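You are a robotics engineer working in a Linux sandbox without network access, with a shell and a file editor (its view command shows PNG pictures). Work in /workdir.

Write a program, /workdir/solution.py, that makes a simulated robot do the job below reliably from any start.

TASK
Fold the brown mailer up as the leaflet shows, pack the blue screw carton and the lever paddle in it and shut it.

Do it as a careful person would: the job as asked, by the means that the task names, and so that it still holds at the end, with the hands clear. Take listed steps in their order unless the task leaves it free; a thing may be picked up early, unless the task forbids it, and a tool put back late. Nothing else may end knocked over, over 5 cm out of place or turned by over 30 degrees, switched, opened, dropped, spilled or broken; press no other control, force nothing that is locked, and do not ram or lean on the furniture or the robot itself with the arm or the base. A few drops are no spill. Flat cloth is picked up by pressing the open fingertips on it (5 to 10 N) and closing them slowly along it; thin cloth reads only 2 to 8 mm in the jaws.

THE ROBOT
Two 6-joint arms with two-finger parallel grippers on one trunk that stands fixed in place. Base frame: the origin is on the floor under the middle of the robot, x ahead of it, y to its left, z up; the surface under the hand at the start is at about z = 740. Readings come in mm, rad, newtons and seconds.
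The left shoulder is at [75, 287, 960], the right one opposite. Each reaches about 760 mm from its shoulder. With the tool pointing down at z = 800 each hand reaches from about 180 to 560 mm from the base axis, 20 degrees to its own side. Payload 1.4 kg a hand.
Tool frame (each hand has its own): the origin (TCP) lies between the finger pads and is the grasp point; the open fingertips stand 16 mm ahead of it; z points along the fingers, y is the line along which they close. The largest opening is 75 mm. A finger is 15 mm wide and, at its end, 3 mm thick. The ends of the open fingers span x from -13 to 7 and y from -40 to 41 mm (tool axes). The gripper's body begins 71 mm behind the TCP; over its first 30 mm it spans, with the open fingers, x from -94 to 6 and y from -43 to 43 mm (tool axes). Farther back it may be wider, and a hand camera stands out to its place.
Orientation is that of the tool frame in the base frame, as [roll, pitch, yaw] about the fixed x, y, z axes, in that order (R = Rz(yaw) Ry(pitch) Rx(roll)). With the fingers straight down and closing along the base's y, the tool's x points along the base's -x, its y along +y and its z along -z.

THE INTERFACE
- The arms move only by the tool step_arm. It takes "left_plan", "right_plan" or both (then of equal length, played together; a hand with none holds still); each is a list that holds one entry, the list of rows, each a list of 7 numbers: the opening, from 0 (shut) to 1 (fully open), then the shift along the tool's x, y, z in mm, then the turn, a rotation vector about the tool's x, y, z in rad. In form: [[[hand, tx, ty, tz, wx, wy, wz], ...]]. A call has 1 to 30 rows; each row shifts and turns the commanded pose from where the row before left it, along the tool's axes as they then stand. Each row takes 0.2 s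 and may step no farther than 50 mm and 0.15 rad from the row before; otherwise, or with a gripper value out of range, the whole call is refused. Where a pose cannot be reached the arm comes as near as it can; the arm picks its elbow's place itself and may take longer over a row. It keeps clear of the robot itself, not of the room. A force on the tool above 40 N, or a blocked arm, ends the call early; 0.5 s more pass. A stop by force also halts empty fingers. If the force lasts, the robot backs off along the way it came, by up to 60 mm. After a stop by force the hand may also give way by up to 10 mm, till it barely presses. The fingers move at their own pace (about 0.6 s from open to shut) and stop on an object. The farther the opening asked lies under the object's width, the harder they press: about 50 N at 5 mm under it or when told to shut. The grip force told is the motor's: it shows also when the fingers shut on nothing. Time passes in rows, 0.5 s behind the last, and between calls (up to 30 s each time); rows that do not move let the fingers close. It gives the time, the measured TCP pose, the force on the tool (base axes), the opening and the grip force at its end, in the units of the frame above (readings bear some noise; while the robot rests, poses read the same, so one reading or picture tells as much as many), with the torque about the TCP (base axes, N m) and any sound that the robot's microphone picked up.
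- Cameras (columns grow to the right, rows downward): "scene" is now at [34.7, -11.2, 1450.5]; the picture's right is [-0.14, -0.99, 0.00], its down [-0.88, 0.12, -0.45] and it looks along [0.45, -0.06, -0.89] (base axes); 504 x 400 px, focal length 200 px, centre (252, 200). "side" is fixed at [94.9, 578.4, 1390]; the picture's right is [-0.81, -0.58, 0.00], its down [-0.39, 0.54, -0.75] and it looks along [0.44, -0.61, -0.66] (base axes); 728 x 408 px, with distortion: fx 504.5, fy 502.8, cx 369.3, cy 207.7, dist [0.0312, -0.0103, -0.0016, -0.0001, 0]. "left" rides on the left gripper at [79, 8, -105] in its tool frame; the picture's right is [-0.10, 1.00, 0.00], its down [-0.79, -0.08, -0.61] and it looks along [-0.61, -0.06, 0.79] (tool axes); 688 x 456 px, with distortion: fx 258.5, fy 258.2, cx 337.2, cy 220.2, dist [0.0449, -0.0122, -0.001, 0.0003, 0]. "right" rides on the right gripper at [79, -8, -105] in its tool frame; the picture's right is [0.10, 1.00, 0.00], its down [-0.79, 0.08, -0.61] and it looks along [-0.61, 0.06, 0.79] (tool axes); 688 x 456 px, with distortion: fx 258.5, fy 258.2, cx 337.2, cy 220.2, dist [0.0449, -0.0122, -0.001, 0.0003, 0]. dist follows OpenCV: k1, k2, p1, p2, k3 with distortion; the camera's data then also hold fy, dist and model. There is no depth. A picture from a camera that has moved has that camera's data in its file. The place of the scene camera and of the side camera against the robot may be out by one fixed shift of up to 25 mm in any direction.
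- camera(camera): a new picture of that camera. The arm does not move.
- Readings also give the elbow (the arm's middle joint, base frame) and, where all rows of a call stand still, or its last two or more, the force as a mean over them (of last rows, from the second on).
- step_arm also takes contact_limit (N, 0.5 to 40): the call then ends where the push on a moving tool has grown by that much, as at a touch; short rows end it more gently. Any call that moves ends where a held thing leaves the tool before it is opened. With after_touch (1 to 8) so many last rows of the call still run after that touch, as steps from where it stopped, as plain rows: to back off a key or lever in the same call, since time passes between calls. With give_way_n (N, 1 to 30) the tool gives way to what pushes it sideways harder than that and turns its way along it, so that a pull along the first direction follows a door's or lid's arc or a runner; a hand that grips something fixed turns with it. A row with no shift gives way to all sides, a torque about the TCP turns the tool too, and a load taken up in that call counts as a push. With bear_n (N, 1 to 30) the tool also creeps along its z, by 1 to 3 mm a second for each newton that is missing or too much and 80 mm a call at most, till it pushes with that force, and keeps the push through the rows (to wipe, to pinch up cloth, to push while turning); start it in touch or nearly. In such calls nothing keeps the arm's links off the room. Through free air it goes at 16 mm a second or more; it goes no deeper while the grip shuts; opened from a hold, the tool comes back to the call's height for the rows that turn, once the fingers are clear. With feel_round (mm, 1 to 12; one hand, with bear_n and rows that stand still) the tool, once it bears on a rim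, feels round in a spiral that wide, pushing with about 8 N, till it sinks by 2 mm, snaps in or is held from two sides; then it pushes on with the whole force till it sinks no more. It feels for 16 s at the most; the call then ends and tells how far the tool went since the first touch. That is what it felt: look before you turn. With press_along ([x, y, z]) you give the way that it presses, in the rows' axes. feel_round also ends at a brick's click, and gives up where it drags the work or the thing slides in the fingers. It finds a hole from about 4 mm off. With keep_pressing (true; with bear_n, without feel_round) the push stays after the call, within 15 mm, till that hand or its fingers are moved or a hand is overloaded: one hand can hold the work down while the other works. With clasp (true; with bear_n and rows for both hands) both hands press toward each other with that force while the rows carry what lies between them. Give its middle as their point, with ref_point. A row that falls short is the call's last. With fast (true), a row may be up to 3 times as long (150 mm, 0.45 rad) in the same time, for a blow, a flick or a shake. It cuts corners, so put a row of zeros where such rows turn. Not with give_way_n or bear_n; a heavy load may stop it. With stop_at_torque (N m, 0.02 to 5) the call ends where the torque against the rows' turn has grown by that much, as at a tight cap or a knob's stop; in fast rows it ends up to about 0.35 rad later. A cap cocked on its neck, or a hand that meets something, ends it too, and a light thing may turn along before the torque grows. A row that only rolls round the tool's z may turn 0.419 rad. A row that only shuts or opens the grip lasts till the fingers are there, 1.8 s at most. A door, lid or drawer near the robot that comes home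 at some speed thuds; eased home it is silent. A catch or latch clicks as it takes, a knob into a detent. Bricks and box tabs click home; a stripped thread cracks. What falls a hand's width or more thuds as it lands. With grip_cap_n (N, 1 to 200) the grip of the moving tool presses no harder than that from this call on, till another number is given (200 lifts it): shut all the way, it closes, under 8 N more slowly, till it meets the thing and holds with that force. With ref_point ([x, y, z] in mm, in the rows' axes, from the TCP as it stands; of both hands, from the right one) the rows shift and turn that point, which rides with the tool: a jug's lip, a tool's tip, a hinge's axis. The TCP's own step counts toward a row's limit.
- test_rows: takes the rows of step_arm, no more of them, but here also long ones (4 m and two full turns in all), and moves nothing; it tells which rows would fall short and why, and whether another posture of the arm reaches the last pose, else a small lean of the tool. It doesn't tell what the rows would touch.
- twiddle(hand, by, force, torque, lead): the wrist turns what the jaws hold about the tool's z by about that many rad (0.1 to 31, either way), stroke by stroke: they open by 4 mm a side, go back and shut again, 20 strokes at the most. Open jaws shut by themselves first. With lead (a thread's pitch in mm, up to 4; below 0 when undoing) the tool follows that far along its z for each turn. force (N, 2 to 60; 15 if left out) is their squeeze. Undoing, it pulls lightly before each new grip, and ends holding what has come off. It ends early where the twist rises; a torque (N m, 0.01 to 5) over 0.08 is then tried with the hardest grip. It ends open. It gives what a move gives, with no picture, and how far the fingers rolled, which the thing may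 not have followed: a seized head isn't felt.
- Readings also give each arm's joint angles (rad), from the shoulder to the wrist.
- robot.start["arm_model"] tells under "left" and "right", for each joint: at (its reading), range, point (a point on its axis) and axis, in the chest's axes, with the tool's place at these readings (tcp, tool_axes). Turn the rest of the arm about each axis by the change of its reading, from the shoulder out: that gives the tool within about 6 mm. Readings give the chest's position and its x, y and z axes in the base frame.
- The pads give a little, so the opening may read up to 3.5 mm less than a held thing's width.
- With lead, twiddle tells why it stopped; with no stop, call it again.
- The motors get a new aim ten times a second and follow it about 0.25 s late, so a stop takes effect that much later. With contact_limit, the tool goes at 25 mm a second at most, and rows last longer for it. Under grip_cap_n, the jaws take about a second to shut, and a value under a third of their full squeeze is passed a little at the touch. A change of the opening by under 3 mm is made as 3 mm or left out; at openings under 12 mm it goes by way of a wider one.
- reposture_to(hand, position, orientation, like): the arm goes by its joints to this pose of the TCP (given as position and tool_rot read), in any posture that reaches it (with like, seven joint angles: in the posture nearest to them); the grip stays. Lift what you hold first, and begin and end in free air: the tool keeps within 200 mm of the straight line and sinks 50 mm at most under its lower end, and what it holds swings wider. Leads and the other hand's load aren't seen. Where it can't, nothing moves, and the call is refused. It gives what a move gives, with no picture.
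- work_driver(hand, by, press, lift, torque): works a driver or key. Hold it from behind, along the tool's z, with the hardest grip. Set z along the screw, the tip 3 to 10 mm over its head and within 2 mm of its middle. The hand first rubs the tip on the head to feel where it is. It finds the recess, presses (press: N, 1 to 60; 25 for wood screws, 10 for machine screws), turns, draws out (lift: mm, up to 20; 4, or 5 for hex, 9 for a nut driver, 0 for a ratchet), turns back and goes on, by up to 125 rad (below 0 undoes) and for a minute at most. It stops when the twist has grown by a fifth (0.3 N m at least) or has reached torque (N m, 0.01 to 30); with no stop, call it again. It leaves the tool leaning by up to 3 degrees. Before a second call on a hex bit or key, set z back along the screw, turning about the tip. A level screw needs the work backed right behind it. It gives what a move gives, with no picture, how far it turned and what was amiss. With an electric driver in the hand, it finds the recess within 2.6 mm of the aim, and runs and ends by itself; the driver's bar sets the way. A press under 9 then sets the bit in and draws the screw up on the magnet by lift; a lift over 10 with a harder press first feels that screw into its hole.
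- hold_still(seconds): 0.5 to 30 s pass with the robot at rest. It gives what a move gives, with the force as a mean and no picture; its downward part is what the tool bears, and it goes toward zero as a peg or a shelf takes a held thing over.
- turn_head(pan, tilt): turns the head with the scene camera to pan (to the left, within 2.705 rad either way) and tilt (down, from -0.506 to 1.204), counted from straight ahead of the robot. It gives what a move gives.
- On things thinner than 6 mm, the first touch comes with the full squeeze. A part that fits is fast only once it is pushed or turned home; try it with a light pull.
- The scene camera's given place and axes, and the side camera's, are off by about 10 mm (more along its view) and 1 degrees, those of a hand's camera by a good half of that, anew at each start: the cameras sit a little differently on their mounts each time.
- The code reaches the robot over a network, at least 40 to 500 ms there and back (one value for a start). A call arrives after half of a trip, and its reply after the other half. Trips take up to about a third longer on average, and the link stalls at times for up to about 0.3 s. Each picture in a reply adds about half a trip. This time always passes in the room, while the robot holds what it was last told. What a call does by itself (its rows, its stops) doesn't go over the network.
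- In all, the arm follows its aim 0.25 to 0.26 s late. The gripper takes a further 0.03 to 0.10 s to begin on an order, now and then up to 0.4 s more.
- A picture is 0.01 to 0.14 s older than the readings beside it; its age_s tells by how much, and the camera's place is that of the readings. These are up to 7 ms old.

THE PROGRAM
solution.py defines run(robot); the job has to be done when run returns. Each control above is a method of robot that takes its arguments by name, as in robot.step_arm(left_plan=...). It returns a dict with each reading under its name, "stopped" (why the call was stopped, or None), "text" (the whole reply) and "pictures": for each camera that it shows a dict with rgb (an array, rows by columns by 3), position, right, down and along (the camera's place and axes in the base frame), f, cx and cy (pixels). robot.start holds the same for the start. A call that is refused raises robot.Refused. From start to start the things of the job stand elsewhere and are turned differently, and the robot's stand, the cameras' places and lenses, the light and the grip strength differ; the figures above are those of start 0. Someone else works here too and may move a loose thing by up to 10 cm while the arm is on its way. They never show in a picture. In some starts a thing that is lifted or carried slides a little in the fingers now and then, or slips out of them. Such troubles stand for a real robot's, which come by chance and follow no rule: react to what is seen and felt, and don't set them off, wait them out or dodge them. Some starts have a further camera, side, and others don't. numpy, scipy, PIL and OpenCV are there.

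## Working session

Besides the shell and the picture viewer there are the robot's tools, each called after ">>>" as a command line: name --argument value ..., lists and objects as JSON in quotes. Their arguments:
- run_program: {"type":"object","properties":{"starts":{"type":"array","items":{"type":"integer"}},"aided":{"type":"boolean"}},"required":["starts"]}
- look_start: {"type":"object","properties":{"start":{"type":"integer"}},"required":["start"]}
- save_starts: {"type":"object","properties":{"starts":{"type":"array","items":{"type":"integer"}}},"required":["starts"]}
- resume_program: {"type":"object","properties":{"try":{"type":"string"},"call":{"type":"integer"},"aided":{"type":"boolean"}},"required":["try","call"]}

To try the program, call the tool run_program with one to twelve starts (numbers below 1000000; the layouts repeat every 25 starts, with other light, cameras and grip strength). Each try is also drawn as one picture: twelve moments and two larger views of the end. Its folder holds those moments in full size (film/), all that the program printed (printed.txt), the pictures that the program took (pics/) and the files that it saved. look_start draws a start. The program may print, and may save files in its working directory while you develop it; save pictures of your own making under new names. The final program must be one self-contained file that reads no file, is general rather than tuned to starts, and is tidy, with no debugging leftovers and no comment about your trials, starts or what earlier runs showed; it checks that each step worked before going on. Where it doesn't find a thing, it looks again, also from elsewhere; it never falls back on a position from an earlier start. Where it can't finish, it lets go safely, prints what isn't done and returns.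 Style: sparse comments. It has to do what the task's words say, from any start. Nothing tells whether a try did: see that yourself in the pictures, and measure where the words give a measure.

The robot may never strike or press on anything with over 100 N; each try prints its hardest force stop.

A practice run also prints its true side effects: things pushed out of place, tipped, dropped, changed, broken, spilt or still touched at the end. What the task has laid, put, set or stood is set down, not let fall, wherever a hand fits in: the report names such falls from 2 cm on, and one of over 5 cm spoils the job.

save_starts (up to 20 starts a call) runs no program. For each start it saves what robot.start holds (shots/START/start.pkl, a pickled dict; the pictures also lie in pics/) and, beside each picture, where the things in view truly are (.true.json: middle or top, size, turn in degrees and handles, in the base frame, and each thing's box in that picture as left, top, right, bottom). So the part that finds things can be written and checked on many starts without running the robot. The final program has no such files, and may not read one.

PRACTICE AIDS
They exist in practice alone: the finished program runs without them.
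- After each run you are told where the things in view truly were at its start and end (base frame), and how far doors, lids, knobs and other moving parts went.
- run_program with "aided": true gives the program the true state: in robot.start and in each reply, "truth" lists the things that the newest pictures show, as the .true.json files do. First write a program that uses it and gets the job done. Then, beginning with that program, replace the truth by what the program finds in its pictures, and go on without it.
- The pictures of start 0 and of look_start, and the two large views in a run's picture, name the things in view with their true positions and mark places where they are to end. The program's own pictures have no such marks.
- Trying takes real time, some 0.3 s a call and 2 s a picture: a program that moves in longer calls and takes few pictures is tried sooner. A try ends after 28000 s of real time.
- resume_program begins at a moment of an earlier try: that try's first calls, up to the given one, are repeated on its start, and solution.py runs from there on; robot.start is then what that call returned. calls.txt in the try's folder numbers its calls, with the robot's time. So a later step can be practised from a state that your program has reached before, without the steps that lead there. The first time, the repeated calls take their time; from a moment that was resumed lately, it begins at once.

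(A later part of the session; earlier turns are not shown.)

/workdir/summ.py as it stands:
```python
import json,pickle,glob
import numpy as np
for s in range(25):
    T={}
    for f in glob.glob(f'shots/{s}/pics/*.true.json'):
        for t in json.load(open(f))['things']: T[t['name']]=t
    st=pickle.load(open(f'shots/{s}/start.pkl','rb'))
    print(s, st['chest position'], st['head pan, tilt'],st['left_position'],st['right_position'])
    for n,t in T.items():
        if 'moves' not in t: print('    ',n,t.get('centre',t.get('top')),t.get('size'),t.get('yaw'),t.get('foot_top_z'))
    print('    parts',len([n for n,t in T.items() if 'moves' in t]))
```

View /workdir/v/b.png

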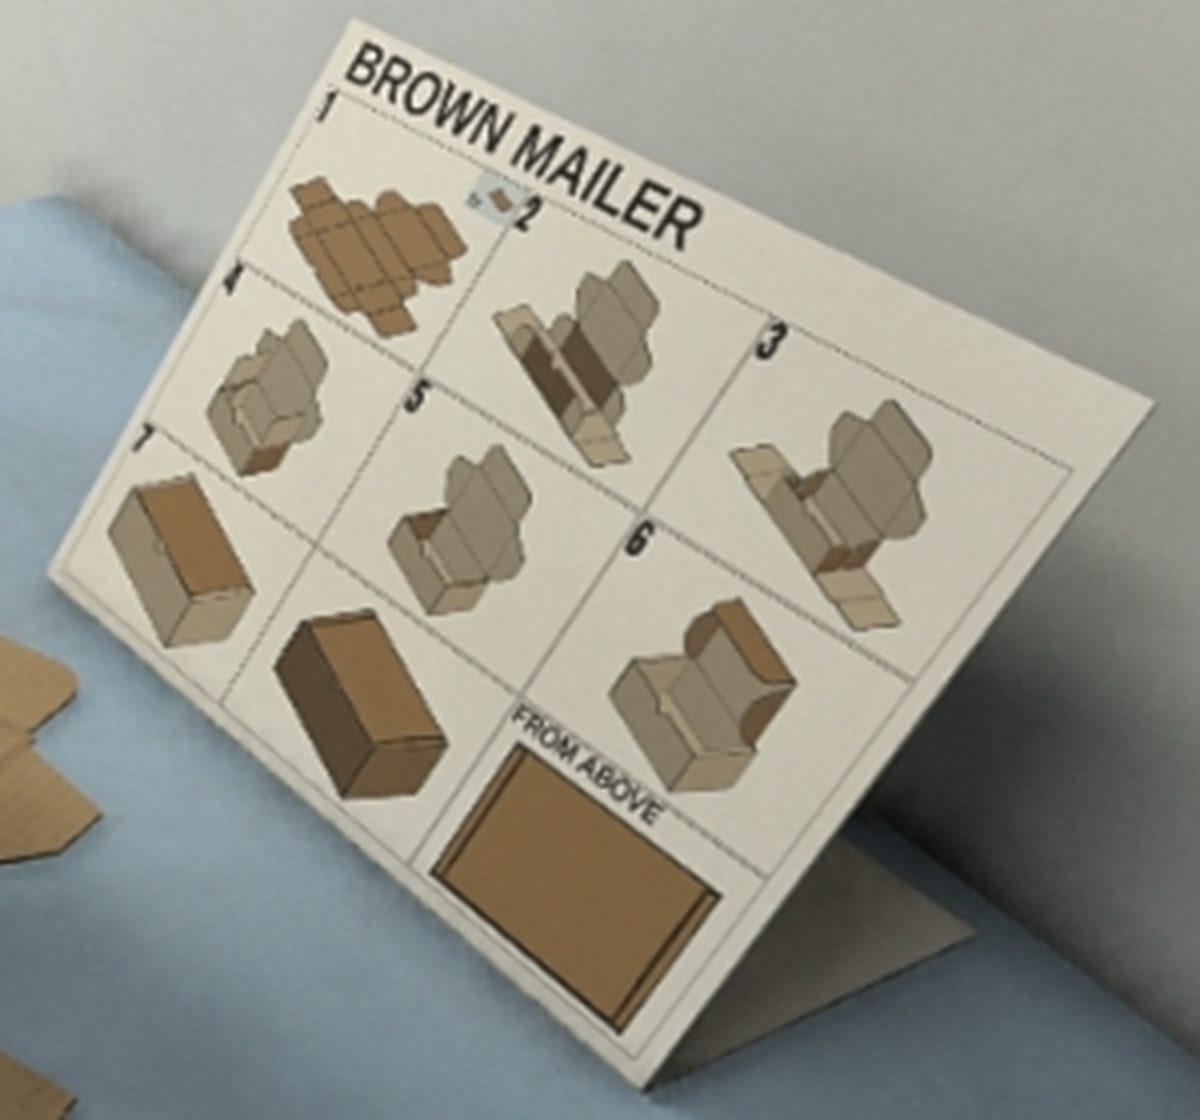

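```bash
cd /workdir
cat > solution.py <<'E'
import numpy as np, time
def run(robot):
    print([k for k in robot.start])
    def sh(tag,r):
        print(tag, r['time_s'], r['left_position'], r['left_tool_rot'], r['left_contact_force'], r['left_opening'], r['stopped'], list(r['pictures']), round(time.time()-t0,2))
    t0=time.time()
    sh('start',robot.start)
    for i in range(3):
        r=robot.step_arm(left_plan=[[[1,0,0,0,0,0,0]]]); sh('zero',r)
    print(r['text']); print(list(r))
    for i in range(3):
        r=robot.step_arm(left_plan=[[[1,0,40,0,0,0,0]]*2]); sh('y80',r)
    for i in range(3):
        r=robot.step_arm(left_plan=[[[1,0,0,0,0,0,0]]]); sh('zero',r)
    for i in range(6):
        r=robot.step_arm(left_plan=[[[1,0,0,2,0,0,0]]]); sh('z2',r)
    for i in range(6):
        r=robot.step_arm(left_plan=[[[1,0,0,-2,0,0,0]]]); sh('z-2',r)
    for i in range(6):
        r=robot.step_arm(left_plan=[[[1,2,0,0,0,0,0]]]); sh('x2',r)
    r=robot.test_rows(left_plan=[[[1,-600,0,0,0,0,0]]]); print(r)
    r=robot.step_arm(right_plan=[[[1,0,-40,0,0,0,0]]*5]); sh('r',r)
    r=robot.turn_head(pan=0,tilt=1.0); sh('head',r)
    r=robot.camera(camera='scene'); print(list(r), r['text'], time.time()-t0)
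    print(r.get('truth'))
    r=robot.camera(camera='left'); print(time.time()-t0)
E
```

```text
(no output)
```

>>> run_program --starts '[0]' --aided true

```text
start 0: the program ran to its end; ended at 29 s after 32 calls; force stops 0; side effects: none; picture: runs/003_start0/film.png
truly, at the start (base frame, mm): brown mailer middle [409.0, -14.0, 741.0], turned -60.0 degrees; blue screw carton middle [405.0, 286.0, 750.0], turned 154.0 degrees; brown mailer inside top [412.0, -12.0, 743.0], turned -60.0 degrees; lever paddle middle [397.0, -335.0, 748.0], turned -112.0 degrees; brown mailer right front ear middle [390.0, -157.0, 741.0], turned to -0.0 degrees (shut 90.0, open 0.0); brown mailer front wall middle [332.0, -58.0, 741.0], turned to 0.0 degrees (shut 90.0, open 0.0); brown mailer right outer wall middle [471.0, -124.0, 741.0], turned to -0.0 degrees (shut 90.0, open 0.0); brown mailer right wall top middle [489.0, -155.0, 741.0], turned to 0.0 degrees (shut 90.0, open 0.0); brown mailer left front ear middle [276.0, 42.0, 741.0], turned to -0.0 degrees (shut 90.0, open 0.0); brown mailer right inner wall middle [506.0, -185.0, 741.0], turned to 0.0 degrees (shut 90.0, open 0.0); brown mailer left wall top middle [329.0, 126.0, 741.0], turned to 0.0 degrees (shut 90.0, open 0.0); brown mailer left inner wall middle [311.0, 157.0, 741.0], turned to 0.0 degrees (shut 90.0, open 0.0); brown mailer left outer wall middle [346.0, 95.0, 741.0], turned to -0.0 degrees (shut 90.0, open 0.0); brown mailer left back ear middle [428.0, 129.0, 741.0], turned to 0.0 degrees (shut 90.0, open 0.0); brown mailer right back ear middle [542.0, -71.0, 741.0], turned to 0.0 degrees (shut 90.0, open 0.0); brown mailer back wall middle [486.0, 30.0, 741.0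], turned to -0.0 degrees (shut 90.0, open 0.0)
truly, at the end (base frame, mm): brown mailer middle [409.0, -14.0, 741.0], turned -60.0 degrees; blue screw carton middle [405.0, 286.0, 750.0], turned 154.0 degrees; brown mailer inside top [412.0, -12.0, 743.0], turned -60.0 degrees; lever paddle middle [397.0, -335.0, 748.0], turned -112.0 degrees; brown mailer left inner wall middle [311.0, 157.0, 741.0], turned to 0.0 degrees (shut 90.0, open 0.0); brown mailer right front ear middle [390.0, -157.0, 741.0], turned to -0.0 degrees (shut 90.0, open 0.0); brown mailer left wall top middle [329.0, 126.0, 741.0], turned to 0.0 degrees (shut 90.0, open 0.0); brown mailer right inner wall middle [506.0, -185.0, 741.0], turned to 0.0 degrees (shut 90.0, open 0.0); brown mailer left outer wall middle [346.0, 95.0, 741.0], turned to -0.0 degrees (shut 90.0, open 0.0); brown mailer right wall top middle [489.0, -155.0, 741.0], turned to 0.0 degrees (shut 90.0, open 0.0); brown mailer left back ear middle [428.0, 129.0, 741.0], turned to 0.0 degrees (shut 90.0, open 0.0); brown mailer right outer wall middle [471.0, -124.0, 741.0], turned to -0.0 degrees (shut 90.0, open 0.0); brown mailer left front ear middle [276.0, 42.0, 741.0], turned to -0.0 degrees (shut 90.0, open 0.0); brown mailer left lid wing middle [510.0, 165.0, 741.0], turned to 0.0 degrees (shut 90.0, open 0.0); brown mailer front wall middle [332.0, -58.0, 741.0], turned to 0.0 degrees (shut 90.0, open 0.0)
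truly, parts that move: brown mailer right front ear turns from 90 (shut) to 0 (open) degrees: -0 at the start, -0 to -0 on the way, -0 at the end; brown mailer front wall turns from 90 (shut) to 0 (open) degrees: 0 at the start, 0 to 0 on the way, 0 at the end; brown mailer right outer wall turns from 90 (shut) to 0 (open) degrees: -0 at the start, -0 to -0 on the way, -0 at the end; brown mailer right wall top turns from 90 (shut) to 0 (open) degrees: 0 at the start, 0 to 0 on the way, 0 at the end; brown mailer left front ear turns from 90 (shut) to 0 (open) degrees: -0 at the start, -0 to -0 on the way, -0 at the end; brown mailer right inner wall turns from 90 (shut) to 0 (open) degrees: 0 at the start, 0 to 0 on the way, 0 at the end; brown mailer left wall top turns from 90 (shut) to 0 (open) degrees: 0 at the start, 0 to 0 on the way, 0 at the end; brown mailer left inner wall turns from 90 (shut) to 0 (open) degrees: 0 at the start, 0 to 0 on the way, 0 at the end
.0, 86.0], 'yaw': -60.0}, {'name': 'lever paddle', 'centre': [397.0, -335.0, 748.0], 'size': [85.0, 37.0, 17.0], 'yaw': -112.0, 'tilt': 0, 'foot_top_z': [740.0, 757.0]}, {'name': 'brown mailer left inner wall', 'centre': [311.0, 157.0, 741.0], 'handles': [[299.0, 178.0, 741.0]], 'moves': 'turns', 'axis': [0.87, 0.49, 0.0], 'pivot': [327.0, 129.0, 741.0], 'now': 0.0, 'shut_open': [90.0, 0.0]}, {'name': 'brown mailer right front ear', 'centre': [390.0, -157.0, 741.0], 'handles': [[403.0, -172.0, 741.0]], 'moves': 'turns', 'axis': [-0.87, -0.49, 0.0], 'pivot': [375.0, -137.0, 741.0], 'now': -0.0, 'shut_open': [90.0, 0.0]}, {'name': 'brown mailer left wall top', 'centre': [329.0, 126.0, 741.0], 'moves': 'turns', 'axis': [0.87, 0.49, 0.0], 'pivot': [330.0, 123.0, 741.0], 'now': 0.0, 'shut_open': [90.0, 0.0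]}, {'name': 'brown mailer right inner wall', 'centre': [506.0, -185.0, 741.0], 'handles': [[518.0, -207.0, 741.0]], 'moves': 'turns', 'axis': [-0.87, -0.49, 0.0], 'pivot': [490.0, -158.0, 741.0], 'now': 0.0, 'shut_open': [90.0, 0.0]}, {'name': 'brown mailer left outer wall', 'centre': [346.0, 95.0, 741.0], 'moves': 'turns', 'axis': [0.87, 0.49, 0.0], 'pivot': [363.0, 67.0, 741.0], 'now': -0.0, 'shut_open': [90.0, 0.0]}, {'name': 'brown mailer right wall top', 'centre': [489.0, -155.0, 741.0], 'moves': 'turns', 'axis': [-0.87, -0.49, 0.0], 'pivot': [487.0, -152.0, 741.0], 'now': 0.0, 'shut_open': [90.0, 0.0]}, {'name': 'brown mailer left back ear', 'centre': [428.0, 129.0, 741.0], 'handles': [[415.0, 144.0, 741.0]], 'moves': 'turns', 'axis': [0.87, 0.49, 0.0], 'pivot': [442.0, 108.0, 741.0], 'now': 0.0, 'shut_open': [90.0, 0.0]}, {'name': 'brown mailer right outer wall', 'centre': [471.0, -124.0, 741.0], 'moves': 'turns', 'axis': [-0.87, -0.49, 0.0], 'pivot': [455.0, -95.0, 741.0], 'now': -0.0, 'shut_open': [90.0, 0.0]}, {'name': 'brown mailer left front ear', 'centre': [276.0, 42.0, 741.0], 'handles': [[270.0, 61.0, 741.0]], 'moves': 'turns', 'axis': [0.87, 0.49, 0.0], 'pivot': [286.0, 20.0, 741.0], 'now': -0.0, 'shut_open': [90.0, 0.0]}, {'name': 'brown mailer left lid wing', 'centre': [510.0, 165.0, 741.0], 'handles': [[508.0, 192.0, 741.0]], 'moves': 'turns', 'axis': [0.87, 0.49, 0.0], 'pivot': [520.0, 144.0, 741.0], 'now': 0.0, 'shut_open': [90.0, 0.0]}, {'name': 'brown mailer front wall', 'centre': [332.0, -58.0, 741.0], 'moves': 'turns', 'axis': [-0.49, 0.87, 0.0], 'pivot': [360.0, -42.0, 741.0], 'now': 0.0, 'shut_open': [90.0, 0.0]}]
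11.94050145149231
```

```bash
cd /workdir; ls -R runs/003_start0 | head -50; cut -c1-700 runs/003_start0/printed.txt; head -5 runs/003_start0/calls.txt
```

```text
runs/003_start0:
calls.txt
film
film.png
pics
printed.txt
solution.py

runs/003_start0/film:
00_0s.png
01_6s.png
02_6s.png
03_11s.png
04_17s.png
05_17s.png
06_22s.png
07_22s.png
08_28s.png
09_28s.png
10_28s.png
11_29s.png

runs/003_start0/pics:
000_left.json
000_left.png
000_right.json
000_right.png
000_scene.json
000_scene.png
000_side.json
000_side.png
036_scene.json
036_scene.png
037_left.json
037_left.png
['stopped', 'text', 'time_s', 'left_position', 'left_tool_rot', 'left_contact_force', 'left_wrist_torque', 'left_opening', 'left_grip_force', 'left_joint angles', 'left_elbow', 'right_position', 'right_tool_rot', 'right_contact_force', 'right_wrist_torque', 'right_opening', 'right_grip_force', 'right_joint angles', 'right_elbow', 'chest position', 'chest axes', 'head pan, tilt', 'truth', 'pictures', 'arm_model']
start 0.0 [255.0, 92.5, 1017.3] [-3.121, -0.002, 3.126] [-0.6, 0.0, -0.4] 75.0 None ['scene', 'right', 'left', 'side'] 0.0
zero 0.8 [255.1, 92.4, 1017.4] [-3.119, -0.002, 3.128] [-0.3, -0.6, -0.1] 75.0 None [] 0.35
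zero 1.7 [255.1, 92.4, 1017.4] [-3.119, -0.002, 3.128] [-0.8, -0.1, -0.6] 75.0 None [] 0.68
zero 2.6 [255.1, 92.4, 1017.4] [-3.119, -0.002, 3.128] [0.1, 0.4, -0.2] 75.0 None [] 1.03
time_s: 2.6
left_position: [255.1, 92.4, 1017.4]
left_tool_rot: [-3.119, -0.002, 3.128]
left_contact_force: [0.1, 0.4, -0.2]
left_mean force: [0.02, -0.07, -0.15]
left_wrist_torque: [-0.02, 0.03, -0.01]
left_opening: 75.0
left_grip_force: 0.0
left_joint angles: [0.707, 0.169, 0.0, 1.494, 1.466, 1.553, 0.693]
left_elbow: [108.9, 257.8, 1220.0]
right_position: [345.1, -201.3, 976.3]
right_tool_rot: [-3.126, 0.019, -3.135]
right_contact_force: [0.0, -0.1, 0.3]
right_mean force: [-0.29, -0.19, -0.12]
right_wrist_torque: [-0.03, -0.01, 0.0]
right_opening: 75.0
right_grip_force: 0.1
right_joint angles: [0.302, 0.262, 0.0, 1.541, 1.326, 1.592, 0.295]
right_elbow: [143.9, -274.0, 1214.9]
left joints allow a turn about the tool's z of: [2.967, -1.396]
chest position: [-0.0, 0.0, 959.9]
chest axes: [[1.0, 0.0, 0.0], [0.0, 1.0, 0.0], [0.0, 0.0, 1.0]]
head pan, tilt: [-0.14, 1.1]
['stopped', 'text', 'time_s', 'left_position', 'left_tool_rot', 'left_contact_force', 'left_mean force', 'left_wrist_torque', 'left_opening', 'left_grip_force', 'left_joint angles', 'left_elbow', 'right_position', 'right_tool_rot', 'right_contact_force', 'right_mean force', 'right_wrist_torque', 'right_opening', 'right_grip_force', 'right_joint angles', 'right_elbow', "left joints allow a turn about the tool's z of", 'chest position', 'chest axes', 'head pan, tilt', 'truth', 'pictures']
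y80 3.7 [257.5, 170.3, 1016.0] [-3.131, -0.012, -3.122] [4.1, -3.6, 4.1] 75.0 None [] 1.47
y80 4.8 [259.5, 251.0, 1014.5] [-3.133, -0.007, -3.117] [5.4, -1.6, 3.9] 75.0 None [] 1.93
y80 5.9 [258.0, 331.8, 1012.3] [-3.133, -0.012, -3.116] [3.1, -0.4, 3.0] 75.0 None [] 2.36
zero 6.8 [258.0, 333.7, 1012.1] [-3.133, -0.012, 3.138] [3.1, -1.5, 1.9] 75.0 None [] 2.79
zero 7.7 [258.0, 333.7, 1012.1] [-3.133, -0.012, 3.138] [3.2, -0.4, 2.9] 75.0 None [] 3.13
zero 8.6 [257.9, 333.7, 1012.0] [-3.133, -0.012, 3.138] [3.8, -1.5, 1.5] 75.0 None [] 3.48
z2 9.5 [258.0, 333.8, 1011.9] [-3.133, -0.012, 3.138] [4.4, -1.0, 3.1] 75.0 None [] 3.81
z2 10.4 [258.1, 333.7, 1011.0] [-3.133, -0.012, 3.138] [4.2, -0.7, 4.9] 75.0 None [] 4.17
z2 11.3 [257.5, 333.8, 1007.9] [-3.133, -0.016, 3.138] [3.2, -1.0, 4.6] 75.0 None [] 4.52
z2 12.2 [257.7, 333.9, 1006.2] [-3.133, -0.016, 3.138] [5.2, -1.0, 4.1] 75.0 None [] 4.92
z2 13.1 [258.2, 333.8, 1004.9] [-3.133, -0.012, 3.138] [4.5, 0.3, 4.2] 75.0 None [] 5.26
z2 14.0 [257.7, 333.8, 1002.1] [-3.133, -0.015, 3.138] [4.5, -0.6, 4.2] 75.0 None [] 5.6
z-2 14.9 [257.6, 333.8, 1002.1] [-3.133, -0.015, 3.138] [2.8, -0.7, 1.8] 75.0 None [] 5.95
z-2 15.8 [257.4, 333.8, 1002.2] [-3.131, -0.017, 3.138] [1.9, -0.3, -0.9] 75.0 None [] 6.3
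z-2 16.7 [257.3, 333.7, 1002.4] [-3.131, -0.017, 3.138] [0.4, -1.2, -2.5] 75.0 None [] 6.64
z-2 17.6 [257.2, 333.6, 1002.5] [-3.131, -0.019, 3.138] [-2.5, 0.0, -4.2] 75.0 None [] 7.07
z-2 18.5 [258.0, 333.7, 1003.5] [-3.131, -0.016, 3.138] [-2.3, -1.5, -4.8] 75.0 None [] 7.4
z-2 19.4 [258.4, 334.0, 1006.2] [-3.132, -0.012, 3.138] [-3.5, -1.5, -4.0] 75.0 None [] 7.75
x2 20.3 [257.9, 333.8, 1006.5] [-3.133, -0.014, 3.138] [0.5, -0.5, -3.4] 75.0 None [] 8.09
x2 21.2 [257.9, 333.8, 1006.7] [-3.133, -0.014, 3.138] [3.8, -0.4, -1.6] 75.0 None [] 8.43
x2 22.1 [257.5, 333.9, 1008.5] [-3.133, -0.005, 3.136] [4.9, -1.4, 0.9] 75.0 None [] 8.76
x2 23.0 [256.8, 333.9, 1009.3] [-3.135, -0.001, 3.134] [4.8, -2.3, 0.9] 75.0 None [] 9.17
x2 23.9 [256.1, 333.8, 1011.3] [-3.135, 0.009, 3.134] [7.0, -0.8, 3.4] 75.0 None [] 9.51
x2 24.8 [254.8, 333.6, 1011.6] [-3.135, 0.009, 3.134] [7.1, -0.8, 3.7] 75.0 None [] 9.86
{'stopped': None, 'text': 'left hand would fall short: row 1 (row 1: joint 4 at its end (1 is at the shoulder); short by 456.0 mm and 0.0 rad; no clear posture reaches the last pose from here)', 'left hand would fall short': 'row 1 (row 1: joint 4 at its end (1 is at the shoulder); short by 456.0 mm and 0.0 rad; no clear posture reaches the last pose from here)', 'truth': [{'name': 'brown mailer', 'centre': [409.0, -14.0, 741.0], 'size': [186.0, 113.0, 3.0], 'yaw': -60.0, 'tilt': 0, 'foot_top_z': [740.0, 743.0]}, {'name': 'blue screw carton', 'centre': [405.0, 286.0, 750.0], 'size': [75.0, 46.0, 21.0], 'yaw': 154.0, 'tilt': 0, 'foot_top_z': [740.0, 761.0]}, {'name': 'brown mailer inside', 't
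r 26.7 [254.6, 333.6, 1011.5] [-3.135, 0.009, 3.134] [6.6, -0.8, 2.9] 75.0 None [] 10.62
head 27.9 [254.4, 333.6, 1011.5] [-3.135, 0.009, 3.134] [6.5, -0.6, 3.0] 75.0 None [] 11.1
['stopped', 'text', 'taken', 'truth', 'pictures'] taken 11.499691486358643
[{'name': 'brown mailer', 'centre': [409.0, -14.0, 741.0], 'size': [186.0, 113.0, 3.0], 'yaw': -60.0, 'tilt': 0, 'foot_top_z': [740.0, 743.0]}, {'name': 'blue screw carton', 'centre': [405.0, 286.0, 750.0], 'size': [75.0, 46.0, 21.0], 'yaw': 154.0, 'tilt': 0, 'foot_top_z': [740.0, 761.0]}, {'name': 'brown mailer inside', 'top': [412.0, -12.0, 743.0], 'size': [142.0, 86.0], 'yaw': -60.0}, {'name': 'lever paddle', 'centre': [397.0, -335.0, 748.0], 'size': [85.0, 37.0, 17.0], 'yaw': -112.0, 'tilt': 0, 'foot_top_z': [740.0, 757.0]}, {'name': 'brown mailer left inner wall', 'centre': [311.0, 157.0, 741.0], 'handles': [[299.0, 178.0, 741.0]], 'moves': 'turns', 'axis': [0.87, 0.49, 0.0], 'pivot': [
11.94050145149231
1 0.8 s step_arm
2 1.7 s step_arm
3 2.6 s step_arm
4 3.7 s step_arm
5 4.8 s step_arm
```

View /workdir/runs/003_start0/film.png

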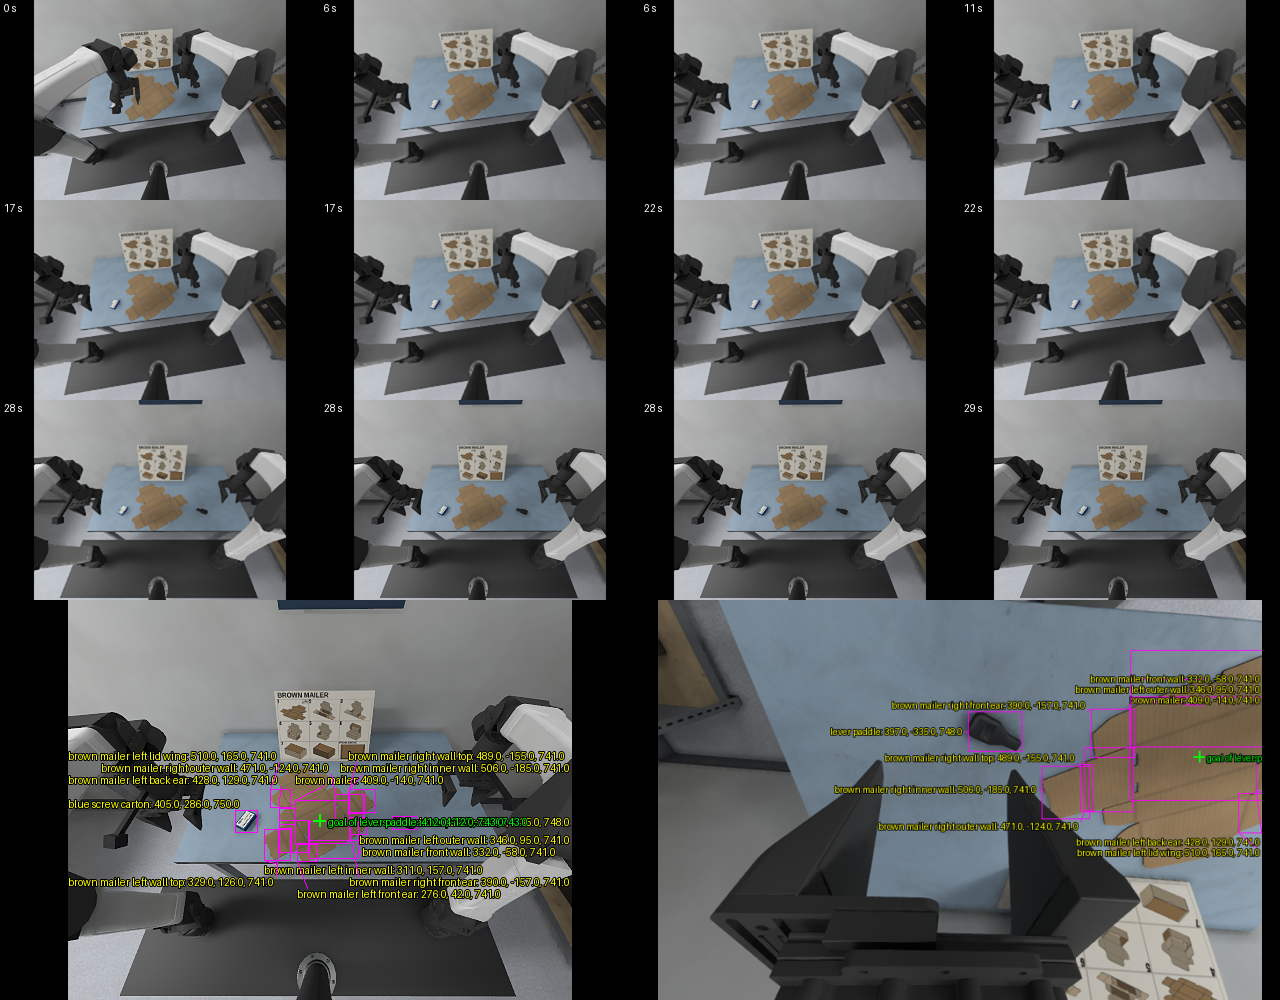

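```bash
cd /workdir
mkdir -p dev; cat > dev/base0.py <<'E'
import numpy as np, pickle, time, os
from scipy.spatial.transform import Rotation as Rot
HANDS=('left','right')
def rv(v): return Rot.from_rotvec(v).as_matrix()
def logm(R): return Rot.from_matrix(R).as_rotvec()
def pose(p,R=None):
    T=np.eye(4); T[:3,3]=p
    if R is not None: T[:3,:3]=R
    return T
def inv(T): return pose(-T[:3,:3].T@T[:3,3],T[:3,:3].T)
def down(head=0,pitch=0,roll=0):
    h,p,r=np.radians([head,pitch,roll])
    return rv([0,0,h])@rv([r,0,0])@rv([0,-p,0])@np.diag([-1.,1,-1])
J=[0,1,3,4,5,6]
class Kin:
    def __init__(s,m,start):
        C=pose(start['chest position'],np.array(start['chest axes']).T)
        s.q0=np.array(m['at'])[J]; s.lim=np.array(m['range'])[J]
        s.pt=np.array(m['point'])[J]@C[:3,:3].T+C[:3,3]
        ax=np.array(m['axis'])[J]@C[:3,:3].T; s.ax=ax/np.linalg.norm(ax,axis=1)[:,None]
        s.T0=C@pose(m['tcp'],Rot.from_matrix(np.array(m['tool_axes']).T).as_matrix())
    def fk(s,q,jac=False):
        Rs=rv(s.ax*(q-s.q0)[:,None]); T=np.eye(4); A=[];P=[]
        for R,p,a in zip(Rs,s.pt,s.ax):
            A.append(T[:3,:3]@a);P.append(T[:3,:3]@p+T[:3,3])
            T=T@pose(p-R@p,R)
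        T=T@s.T0
        if not jac: return T
        A=np.array(A);P=np.array(P)
        return T,np.vstack([np.cross(A,T[:3,3]-P).T,A.T])
    def ik(s,T,q):
        q=np.array(q,float); w=np.array([1,1,1,200,200,200.])
        for i in range(40):
            F,Jm=s.fk(q,True)
            e=np.r_[T[:3,3]-F[:3,3],logm(T[:3,:3]@F[:3,:3].T)]*w
            if np.linalg.norm(e)<0.02: break
            Jw=Jm*w[:,None]
            d=np.linalg.solve(Jw.T@Jw+25*np.eye(6),Jw.T@e)
            q=np.clip(q+d*min(1,0.4/np.abs(d).max()),s.lim[:,0],s.lim[:,1])
        return q,np.linalg.norm(e)
def read_pose(r,h): return pose(r[h+'_position'],Rot.from_euler('xyz',r[h+'_tool_rot']).as_matrix())
def between(A,B,t): return pose(A[:3,3]+(B[:3,3]-A[:3,3])*t,A[:3,:3]@rv(logm(A[:3,:3].T@B[:3,:3])*t))
class Rig:
    def __init__(s,robot):
        s.robot=robot; s.r=robot.start; s.log=[]; s.pics=[]; s.n=0
        s.kin={h:Kin(s.r['arm_model'][h],s.r) for h in HANDS}
        s.cmd={h:s.kin[h].T0.copy() for h in HANDS}; s.grip={h:1. for h in HANDS}
    def q(s,h): return np.array(s.r[h+'_joint angles'])[J]
    def play(s,paths,**kw):
        n=max(map(len,paths.values()))
        for k in range(0,n,30):
            a={}
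            for h,P in paths.items():
                rows=[]
                for i in range(k,min(n,k+30)):
                    T=P[min(i,len(P)-1)]; D=inv(s.cmd[h])@T; s.cmd[h]=T
                    rows.append([float(v) for v in np.r_[s.grip[h],D[:3,3],logm(D[:3,:3])]])
                a[h+'_plan']=[rows]
            s.r=s.robot.step_arm(**a,**kw); s.n+=1
            s.log.append((dict(s.cmd),{k:v for k,v in s.r.items() if k not in('pictures',)}))
            if s.r['stopped']: print('STOP',s.n,s.r['stopped']); break
    def go(s,step=40,**T):
        n=1
        for h,B in T.items():
            D=inv(s.cmd[h])@B; n=max(n,int(np.ceil(max(np.linalg.norm(D[:3,3])/step,np.linalg.norm(logm(D[:3,:3]))/0.14))))
        s.play({h:[between(s.cmd[h],B,(i+1)/n) for i in range(n)]+[B] for h,B in T.items()})
    def pic(s,c):
        r=s.robot.camera(camera=c); p=dict(r['pictures'][c]); p['cam']=c; p['truth']=r.get('truth'); p['r']={k:v for k,v in s.r.items() if k!='pictures'}; p['cmd']=dict(s.cmd)
        s.pics.append(p); return p
    def save(s): pickle.dump((s.log,s.pics,{k:v for k,v in s.robot.start.items() if k!='pictures'}),open('log.pkl','wb'))
E
cat > solution.py <<'E'
import sys; sys.path.insert(0,'/workdir/dev')
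from base0 import *
def run(robot):
    print(os.getcwd())
    g=Rig(robot)
    park={'left':pose([280,480,980],down(20)),'right':pose([280,-480,980],down(-20))}
    g.go(**park); robot.turn_head(pan=0,tilt=1.1); g.pic('scene'); g.pic('side')
    m=[t for t in robot.start['truth'] if t['name']=='brown mailer'][0]['centre']
    rng=np.random.default_rng(1)
    for h,sg in (('left',1),('right',-1)):
        k=0
        while k<22:
            p=np.array([m[0],m[1],0])+rng.uniform([-90,-100,810],[70,100,960])
            T=pose(p,down(-sg*rng.uniform(-20,130),rng.uniform(-40,20),rng.uniform(-25,25)))
            q,e=g.kin[h].ik(T,g.q(h))
            if e>1 or np.min(np.abs(q[:,None]-g.kin[h].lim))<0.1: continue
            k+=1; g.go(**{h:T}); g.pic(h)
        g.go(**park)
    g.go(left=pose([380,60,900],down(-90,20)),right=pose([380,-110,880],down(0)));g.pic('left')
    g.go(right=pose([380,-130,880],down(90)));g.pic('left')
    g.grip['right']=0; g.grip['left']=0
    g.go(right=pose([380,-130,880],down(90)),left=g.cmd['left']);g.pic('left'); g.pic('right')
    g.save()
E
```

```text
(no output)
```

>>> run_program --starts '[0]' --aided true

```text
start 0: the program ran to its end; ended at 145 s after 101 calls; force stops 0; side effects: none; picture: runs/004_start0/film.png
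truly, at the start (base frame, mm): brown mailer middle [409.0, -14.0, 741.0], turned -60.0 degrees; blue screw carton middle [405.0, 286.0, 750.0], turned 154.0 degrees; brown mailer inside top [412.0, -12.0, 743.0], turned -60.0 degrees; lever paddle middle [397.0, -335.0, 748.0], turned -112.0 degrees; brown mailer right front ear middle [390.0, -157.0, 741.0], turned to -0.0 degrees (shut 90.0, open 0.0); brown mailer front wall middle [332.0, -58.0, 741.0], turned to 0.0 degrees (shut 90.0, open 0.0); brown mailer right outer wall middle [471.0, -124.0, 741.0], turned to -0.0 degrees (shut 90.0, open 0.0); brown mailer right wall top middle [489.0, -155.0, 741.0], turned to 0.0 degrees (shut 90.0, open 0.0); brown mailer left front ear middle [276.0, 42.0, 741.0], turned to -0.0 degrees (shut 90.0, open 0.0); brown mailer right inner wall middle [506.0, -185.0, 741.0], turned to 0.0 degrees (shut 90.0, open 0.0); brown mailer left wall top middle [329.0, 126.0, 741.0], turned to 0.0 degrees (shut 90.0, open 0.0); brown mailer left inner wall middle [311.0, 157.0, 741.0], turned to 0.0 degrees (shut 90.0, open 0.0); brown mailer left outer wall middle [346.0, 95.0, 741.0], turned to -0.0 degrees (shut 90.0, open 0.0); brown mailer left back ear middle [428.0, 129.0, 741.0], turned to 0.0 degrees (shut 90.0, open 0.0); brown mailer right back ear middle [542.0, -71.0, 741.0], turned to 0.0 degrees (shut 90.0, open 0.0); brown mailer back wall middle [486.0, 30.0, 741.0], turned to -0.0 degrees (shut 90.0, open 0.0)
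truly, at the end (base frame, mm): brown mailer middle [409.0, -14.0, 741.0], turned -60.0 degrees; blue screw carton middle [405.0, 286.0, 750.0], turned 154.0 degrees; brown mailer inside top [412.0, -12.0, 743.0], turned -60.0 degrees; lever paddle middle [397.0, -335.0, 748.0], turned -112.0 degrees; brown mailer right front ear middle [390.0, -157.0, 741.0], turned to -0.0 degrees (shut 90.0, open 0.0); brown mailer left outer wall middle [346.0, 95.0, 741.0], turned to -0.0 degrees (shut 90.0, open 0.0); brown mailer front wall middle [332.0, -58.0, 741.0], turned to 0.0 degrees (shut 90.0, open 0.0); brown mailer right outer wall middle [471.0, -124.0, 741.0], turned to -0.0 degrees (shut 90.0, open 0.0); brown mailer left wall top middle [329.0, 126.0, 741.0], turned to 0.0 degrees (shut 90.0, open 0.0); brown mailer right wall top middle [489.0, -155.0, 741.0], turned to 0.0 degrees (shut 90.0, open 0.0); brown mailer left back ear middle [428.0, 129.0, 741.0], turned to 0.0 degrees (shut 90.0, open 0.0); brown mailer left inner wall middle [311.0, 157.0, 741.0], turned to 0.0 degrees (shut 90.0, open 0.0); brown mailer left front ear middle [276.0, 42.0, 741.0], turned to -0.0 degrees (shut 90.0, open 0.0); brown mailer right inner wall middle [506.0, -185.0, 741.0], turned to 0.0 degrees (shut 90.0, open 0.0); brown mailer back wall middle [486.0, 30.0, 741.0], turned to -0.0 degrees (shut 90.0, open 0.0); brown mailer right back ear middle [542.0, -71.0, 741.0], turned to 0.0 degrees (shut 90.0, open 0.0)
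truly, parts that move: brown mailer right front ear turns from 90 (shut) to 0 (open) degrees: -0 at the start, -0 to -0 on the way, -0 at the end; brown mailer front wall turns from 90 (shut) to 0 (open) degrees: 0 at the start, 0 to 0 on the way, 0 at the end; brown mailer right outer wall turns from 90 (shut) to 0 (open) degrees: -0 at the start, -0 to -0 on the way, -0 at the end; brown mailer right wall top turns from 90 (shut) to 0 (open) degrees: 0 at the start, 0 to 0 on the way, 0 at the end; brown mailer left front ear turns from 90 (shut) to 0 (open) degrees: -0 at the start, -0 to -0 on the way, -0 at the end; brown mailer right inner wall turns from 90 (shut) to 0 (open) degrees: 0 at the start, 0 to 0 on the way, 0 at the end; brown mailer left wall top turns from 90 (shut) to 0 (open) degrees: 0 at the start, 0 to 0 on the way, 0 at the end; brown mailer left inner wall turns from 90 (shut) to 0 (open) degrees: 0 at the start, 0 to 0 on the way, 0 at the end
/workdir/runs/004_start0
```

```bash
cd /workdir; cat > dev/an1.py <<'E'
from base0 import *
import cv2
np.set_printoptions(precision=1,suppress=True,linewidth=200)
log,pics,st=pickle.load(open('/workdir/runs/004_start0/log.pkl','rb'))
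for h in HANDS:
    K=Kin(st['arm_model'][h],st); prev=None
    for i,(cmd,r) in enumerate(log):
        q=np.array(r[h+'_joint angles'])[J]
        if prev is not None and np.abs(q-prev).max()<0.02: continue
        F=K.fk(q); M=read_pose(r,h); qc,e=K.ik(cmd[h],q)
        if i%2==0: print(h[0],'fk',F[:3,3]-M[:3,3],np.degrees(np.linalg.norm(logm(F[:3,:3]@M[:3,:3].T))).round(1),'lag',cmd[h][:3,3]-M[:3,3],'dq',(qc-q)*1000,'dir',np.sign(q-prev) if prev is not None else 0,r[h+'_mean force'] if h+'_mean force' in r else r[h+'_contact_force'])
        prev=q
ims=[p['rgb'] for p in pics[-4:]]
cv2.imwrite('/workdir/v/a.png',np.vstack([np.hstack(ims[:2]),np.hstack(ims[2:])])[:,:,::-1])
E
cd dev; python3 an1.py
```

```text
l fk [ 0.1  0.4 -0.2] 0.1 lag [5.5 5.6 0. ] dq [ -6.1  18.6 -25.6  -3.4  -9.2 -18. ] dir 0 [-6.1, -5.5, -4.0]
l fk [-0.  -0.1 -0.5] 0.1 lag [-2.8  2.8 -8.9] dq [  1.   41.9 -50.3  43.6   3.1  24.5] dir [ 1.  1. -1.  1. -1.  1.] [-7.7, 14.6, -3.2]
l fk [ 0.1 -0.4 -0. ] 0.0 lag [ 2.7 -3.5  8.6] dq [ -4.8 -22.1   7.4 -16.5 -18.   22. ] dir [-1.  1. -1. -1. -1.  1.] [12.4, -5.9, 2.0]
l fk [-0.2  0.4 -0.6] 0.1 lag [10.  -0.5 11. ] dq [ -5.4 -11.6 -14.5 -20.1  19.7 -19.8] dir [-1. -1. -1. -1.  1. -1.] [-2.2, 1.0, -1.1]
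l fk [-0.1  0.2 -0. ] 0.1 lag [-6.3  0.9  8.5] dq [ -3.1 -26.9   9.7  17.3 -18.   22.4] dir [-1. -1. -1.  1. -1.  1.] [8.4, -5.9, 1.0]
l fk [-0.2  0.  -0.6] 0.1 lag [ 0.7  3.9 -7.1] dq [ -1.1  36.  -37.4  37.3  20.2  20.5] dir [ 1.  1. -1.  1.  1.  1.] [-9.5, 13.5, -3.3]
l fk [ 0.2 -0.1  0.1] 0.1 lag [ 4.  -1.   7.3] dq [  3.8 -26.9  10.3 -15.   18.2 -21.8] dir [ 1. -1.  1. -1.  1. -1.] [7.0, -7.4, -1.5]
l fk [-0.1 -0.3 -0.4] 0.0 lag [-4.7 -0.9 -9.3] dq [  3.6  58.2 -80.3  63.5 -14.5 -17.3] dir [ 1.  1. -1.  1. -1. -1.] [-12.5, 15.5, -3.4]
l fk [-0.   0.1 -0.3] 0.1 lag [-1.7  3.3  4.7] dq [  6.6 -13.6  10.6  14.9  18.6 -22.4] dir [-1.  1. -1.  1.  1. -1.] [7.4, -6.0, -0.3]
l fk [-0.1 -0.4 -0.4] 0.1 lag [-2.7  0.5 -8. ] dq [  6.7  40.1 -43.4  35.8  19.1  22.1] dir [ 1.  1. -1.  1.  1.  1.] [-11.5, 15.2, -1.5]
l fk [0.2 0.4 0.1] 0.1 lag [ 6.8  4.6 10. ] dq [ -7.7 -36.   13.3 -16.4  20.5 -15.8] dir [-1. -1.  1. -1. -1. -1.] [11.9, -8.5, 1.2]
l fk [-0.3  0.1 -0. ] 0.0 lag [ 5.1 -2.6 10.7] dq [ -8.8 -37.4  18.4 -24.5 -13.7  25.6] dir [-1. -1.  1. -1. -1.  1.] [10.3, -5.8, -2.1]
r fk [-0.3  0.3  0.2] 0.1 lag [ 1.2  0.4 -0.2] dq [ -4.4  17.6 -18.3  15.3 -16.3 -11.2] dir 0 [-6.2, 6.9, -4.1]
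r fk [-0.1 -0.2  0.3] 0.0 lag [-5.5 -0.2 -5.8] dq [  1.9  16.9  -4.7  13.8 -20.9 -14.4] dir [ 1.  1. -1. -1. -1. -1.] [-10.5, -10.1, -1.7]
r fk [ 0.  -0.2 -0.1] 0.1 lag [-0.3  0.  -0.6] dq [  7.7  25.  -26.5  28.8  22.1  19.9] dir [ 1.  1. -1.  1.  1.  1.] [-3.4, -8.9, 0.4]
r fk [-0.4 -0.  -0.1] 0.2 lag [ -5.6  -6.9 -10.8] dq [  4.3  30.    3.5  23.9  13.4 -17.4] dir [ 1.  1. -1.  1. -1. -1.] [-0.9, -0.5, 1.9]
r fk [ 0.  -0.1  0.4] 0.1 lag [ 4.5  3.7 14.8] dq [ -6.6 -35.5  11.8 -19.8 -19.5  17.5] dir [-1. -1.  1. -1. -1.  1.] [10.5, 7.9, -1.1]
r fk [ 0.3 -0.   0.1] 0.2 lag [ 3.9  1.4 10.6] dq [  7.7 -35.5  16.7 -20.1  24.1 -14.4] dir [ 1. -1. -1. -1.  1. -1.] [9.4, 8.4, -0.1]
r fk [ 0.1  0.2 -0.1] 0.1 lag [ 2.6 -0.8  8.7] dq [  2.1 -36.7  24.2 -26.1  22.8 -27.8] dir [ 1. -1.  1. -1.  1. -1.] [4.2, 8.8, -0.8]
r fk [-0.1  0.5  0.1] 0.1 lag [ 7.5 -1.7 -8.7] dq [ -9.   26.3 -17.9 -17.5  12.   16.9] dir [-1.  1. -1. -1.  1.  1.] [-12.9, -4.9, 0.2]
r fk [-0.5  0.3  0.5] 0.1 lag [ 5.   4.6 16.6] dq [  5.2 -40.2  15.5 -25.3  23.  -18.6] dir [ 1. -1.  1. -1.  1. -1.] [7.1, 9.3, -0.8]
r fk [-0.   0.5  0.2] 0.2 lag [ 5.8  4.  12.4] dq [  6.5 -40.6   8.  -19.4  21.3 -14.4] dir [ 1. -1.  1.  1. -1. -1.] [4.1, 3.5, -2.1]
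r fk [-0.4 -0.5 -0.5] 0.2 lag [ 3.6  3.5 10.2] dq [ -9.1 -31.3  13.4 -26.3 -26.5 -22. ] dir [-1. -1.  1. -1. -1. -1.] [5.8, 5.8, -1.2]
r fk [0.3 0.3 0.4] 0.1 lag [ 5.8  3.5 11.6] dq [-10.6 -35.4  19.2 -35.3 -20.   16.4] dir [-1. -1.  1. -1. -1.  1.] [7.0, 6.7, -1.6]
r fk [-0.3 -0.2  0.3] 0.0 lag [ 0.6 -4.3 -0.9] dq [ -0.4  29.6 -27.3  17.3  11.7 -16.2] dir [-1. -1.  1.  1.  1. -1.] [-5.9, 5.1, -3.4]
r fk [0.3 0.3 0.2] 0.2 lag [4.  2.3 7.3] dq [  8.2 -31.   15.4 -21.8  15.7 -26.5] dir [ 1. -1.  1. -1.  1. -1.] [10.5, 4.1, -0.7]
```

View /workdir/v/a.png

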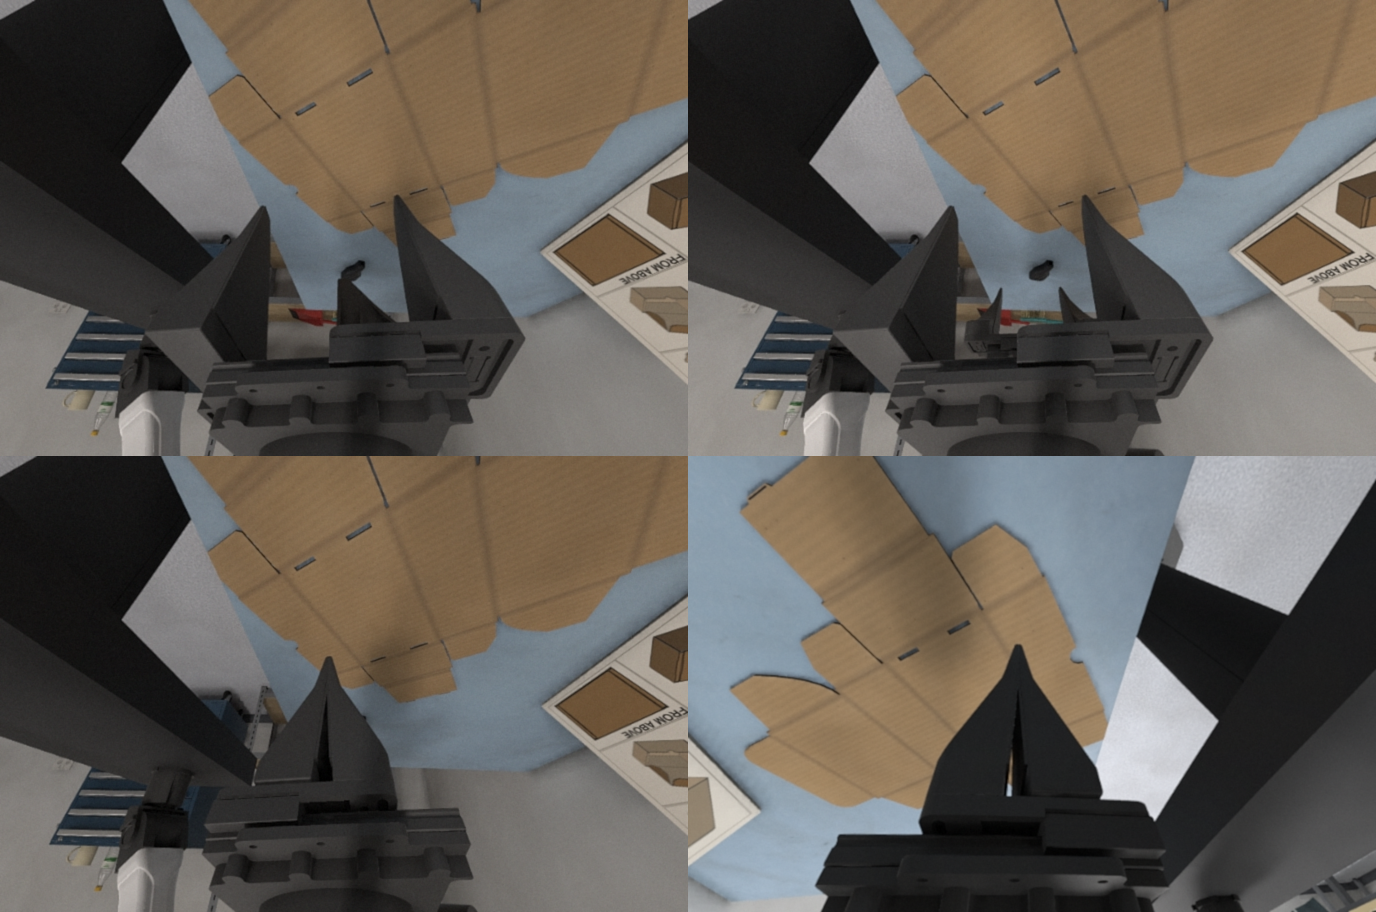

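```bash
cd /workdir/dev
cat > cam0.py <<'E'
from base0 import *
import cv2
def campose(p):
    R=Rot.from_matrix(np.array([p['right'],p['down'],p['along']]).T).as_matrix()
    return pose(p['position'],R)
def project(p,T,X):
    c=(np.asarray(X,float)-T[:3,3])@T[:3,:3]; z=np.maximum(c[...,2],1e-3); x=c[...,0]/z; y=c[...,1]/z
    if 'dist' in p:
        k1,k2,p1,p2,k3=p['dist']; r2=np.minimum(x*x+y*y,3.2); k=1+k1*r2+k2*r2*r2+k3*r2**3
        x,y=x*k+2*p1*x*y+p2*(r2+2*x*x),y*k+p1*(r2+2*y*y)+2*p2*x*y
    return np.stack([p['cx']+p['f']*x,p['cy']+p.get('fy',p['f'])*y],-1)
def rect(p,T,M,x0,x1,y0,y1,s,z=3):
    X,Y=np.meshgrid(np.arange(x0,x1,s),np.arange(y1,y0,-s))
    P=np.stack([X,Y,0*X+z],-1)@M[:3,:3].T+M[:3,3]
    uv=project(p,T,P).astype(np.float32)
    return cv2.remap(p['rgb'],uv[...,0],uv[...,1],cv2.INTER_CUBIC)
E
cat > an2.py <<'E'
from cam0 import *
log,pics,st=pickle.load(open('/workdir/runs/004_start0/log.pkl','rb'))
M=pose([409,-14,740],rv([0,0,np.radians(-60.4)]))
ims=[]
for i,p in enumerate(pics[:42]):
    im=rect(p,campose(p),M,-260,260,-160,320,2)
    cv2.rectangle(im,((260-93)//2,(320-56)//2),((260+93)//2,(320+56)//2),(255,0,0),1)
    cv2.putText(im,str(i),(5,20),0,0.7,(255,255,0),2); ims.append(im)
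cv2.imwrite('../v/a.png',np.vstack([np.hstack(ims[i:i+7]) for i in range(0,42,7)])[:,:,::-1])
E
python3 an2.py
```

```text
(no output)
```

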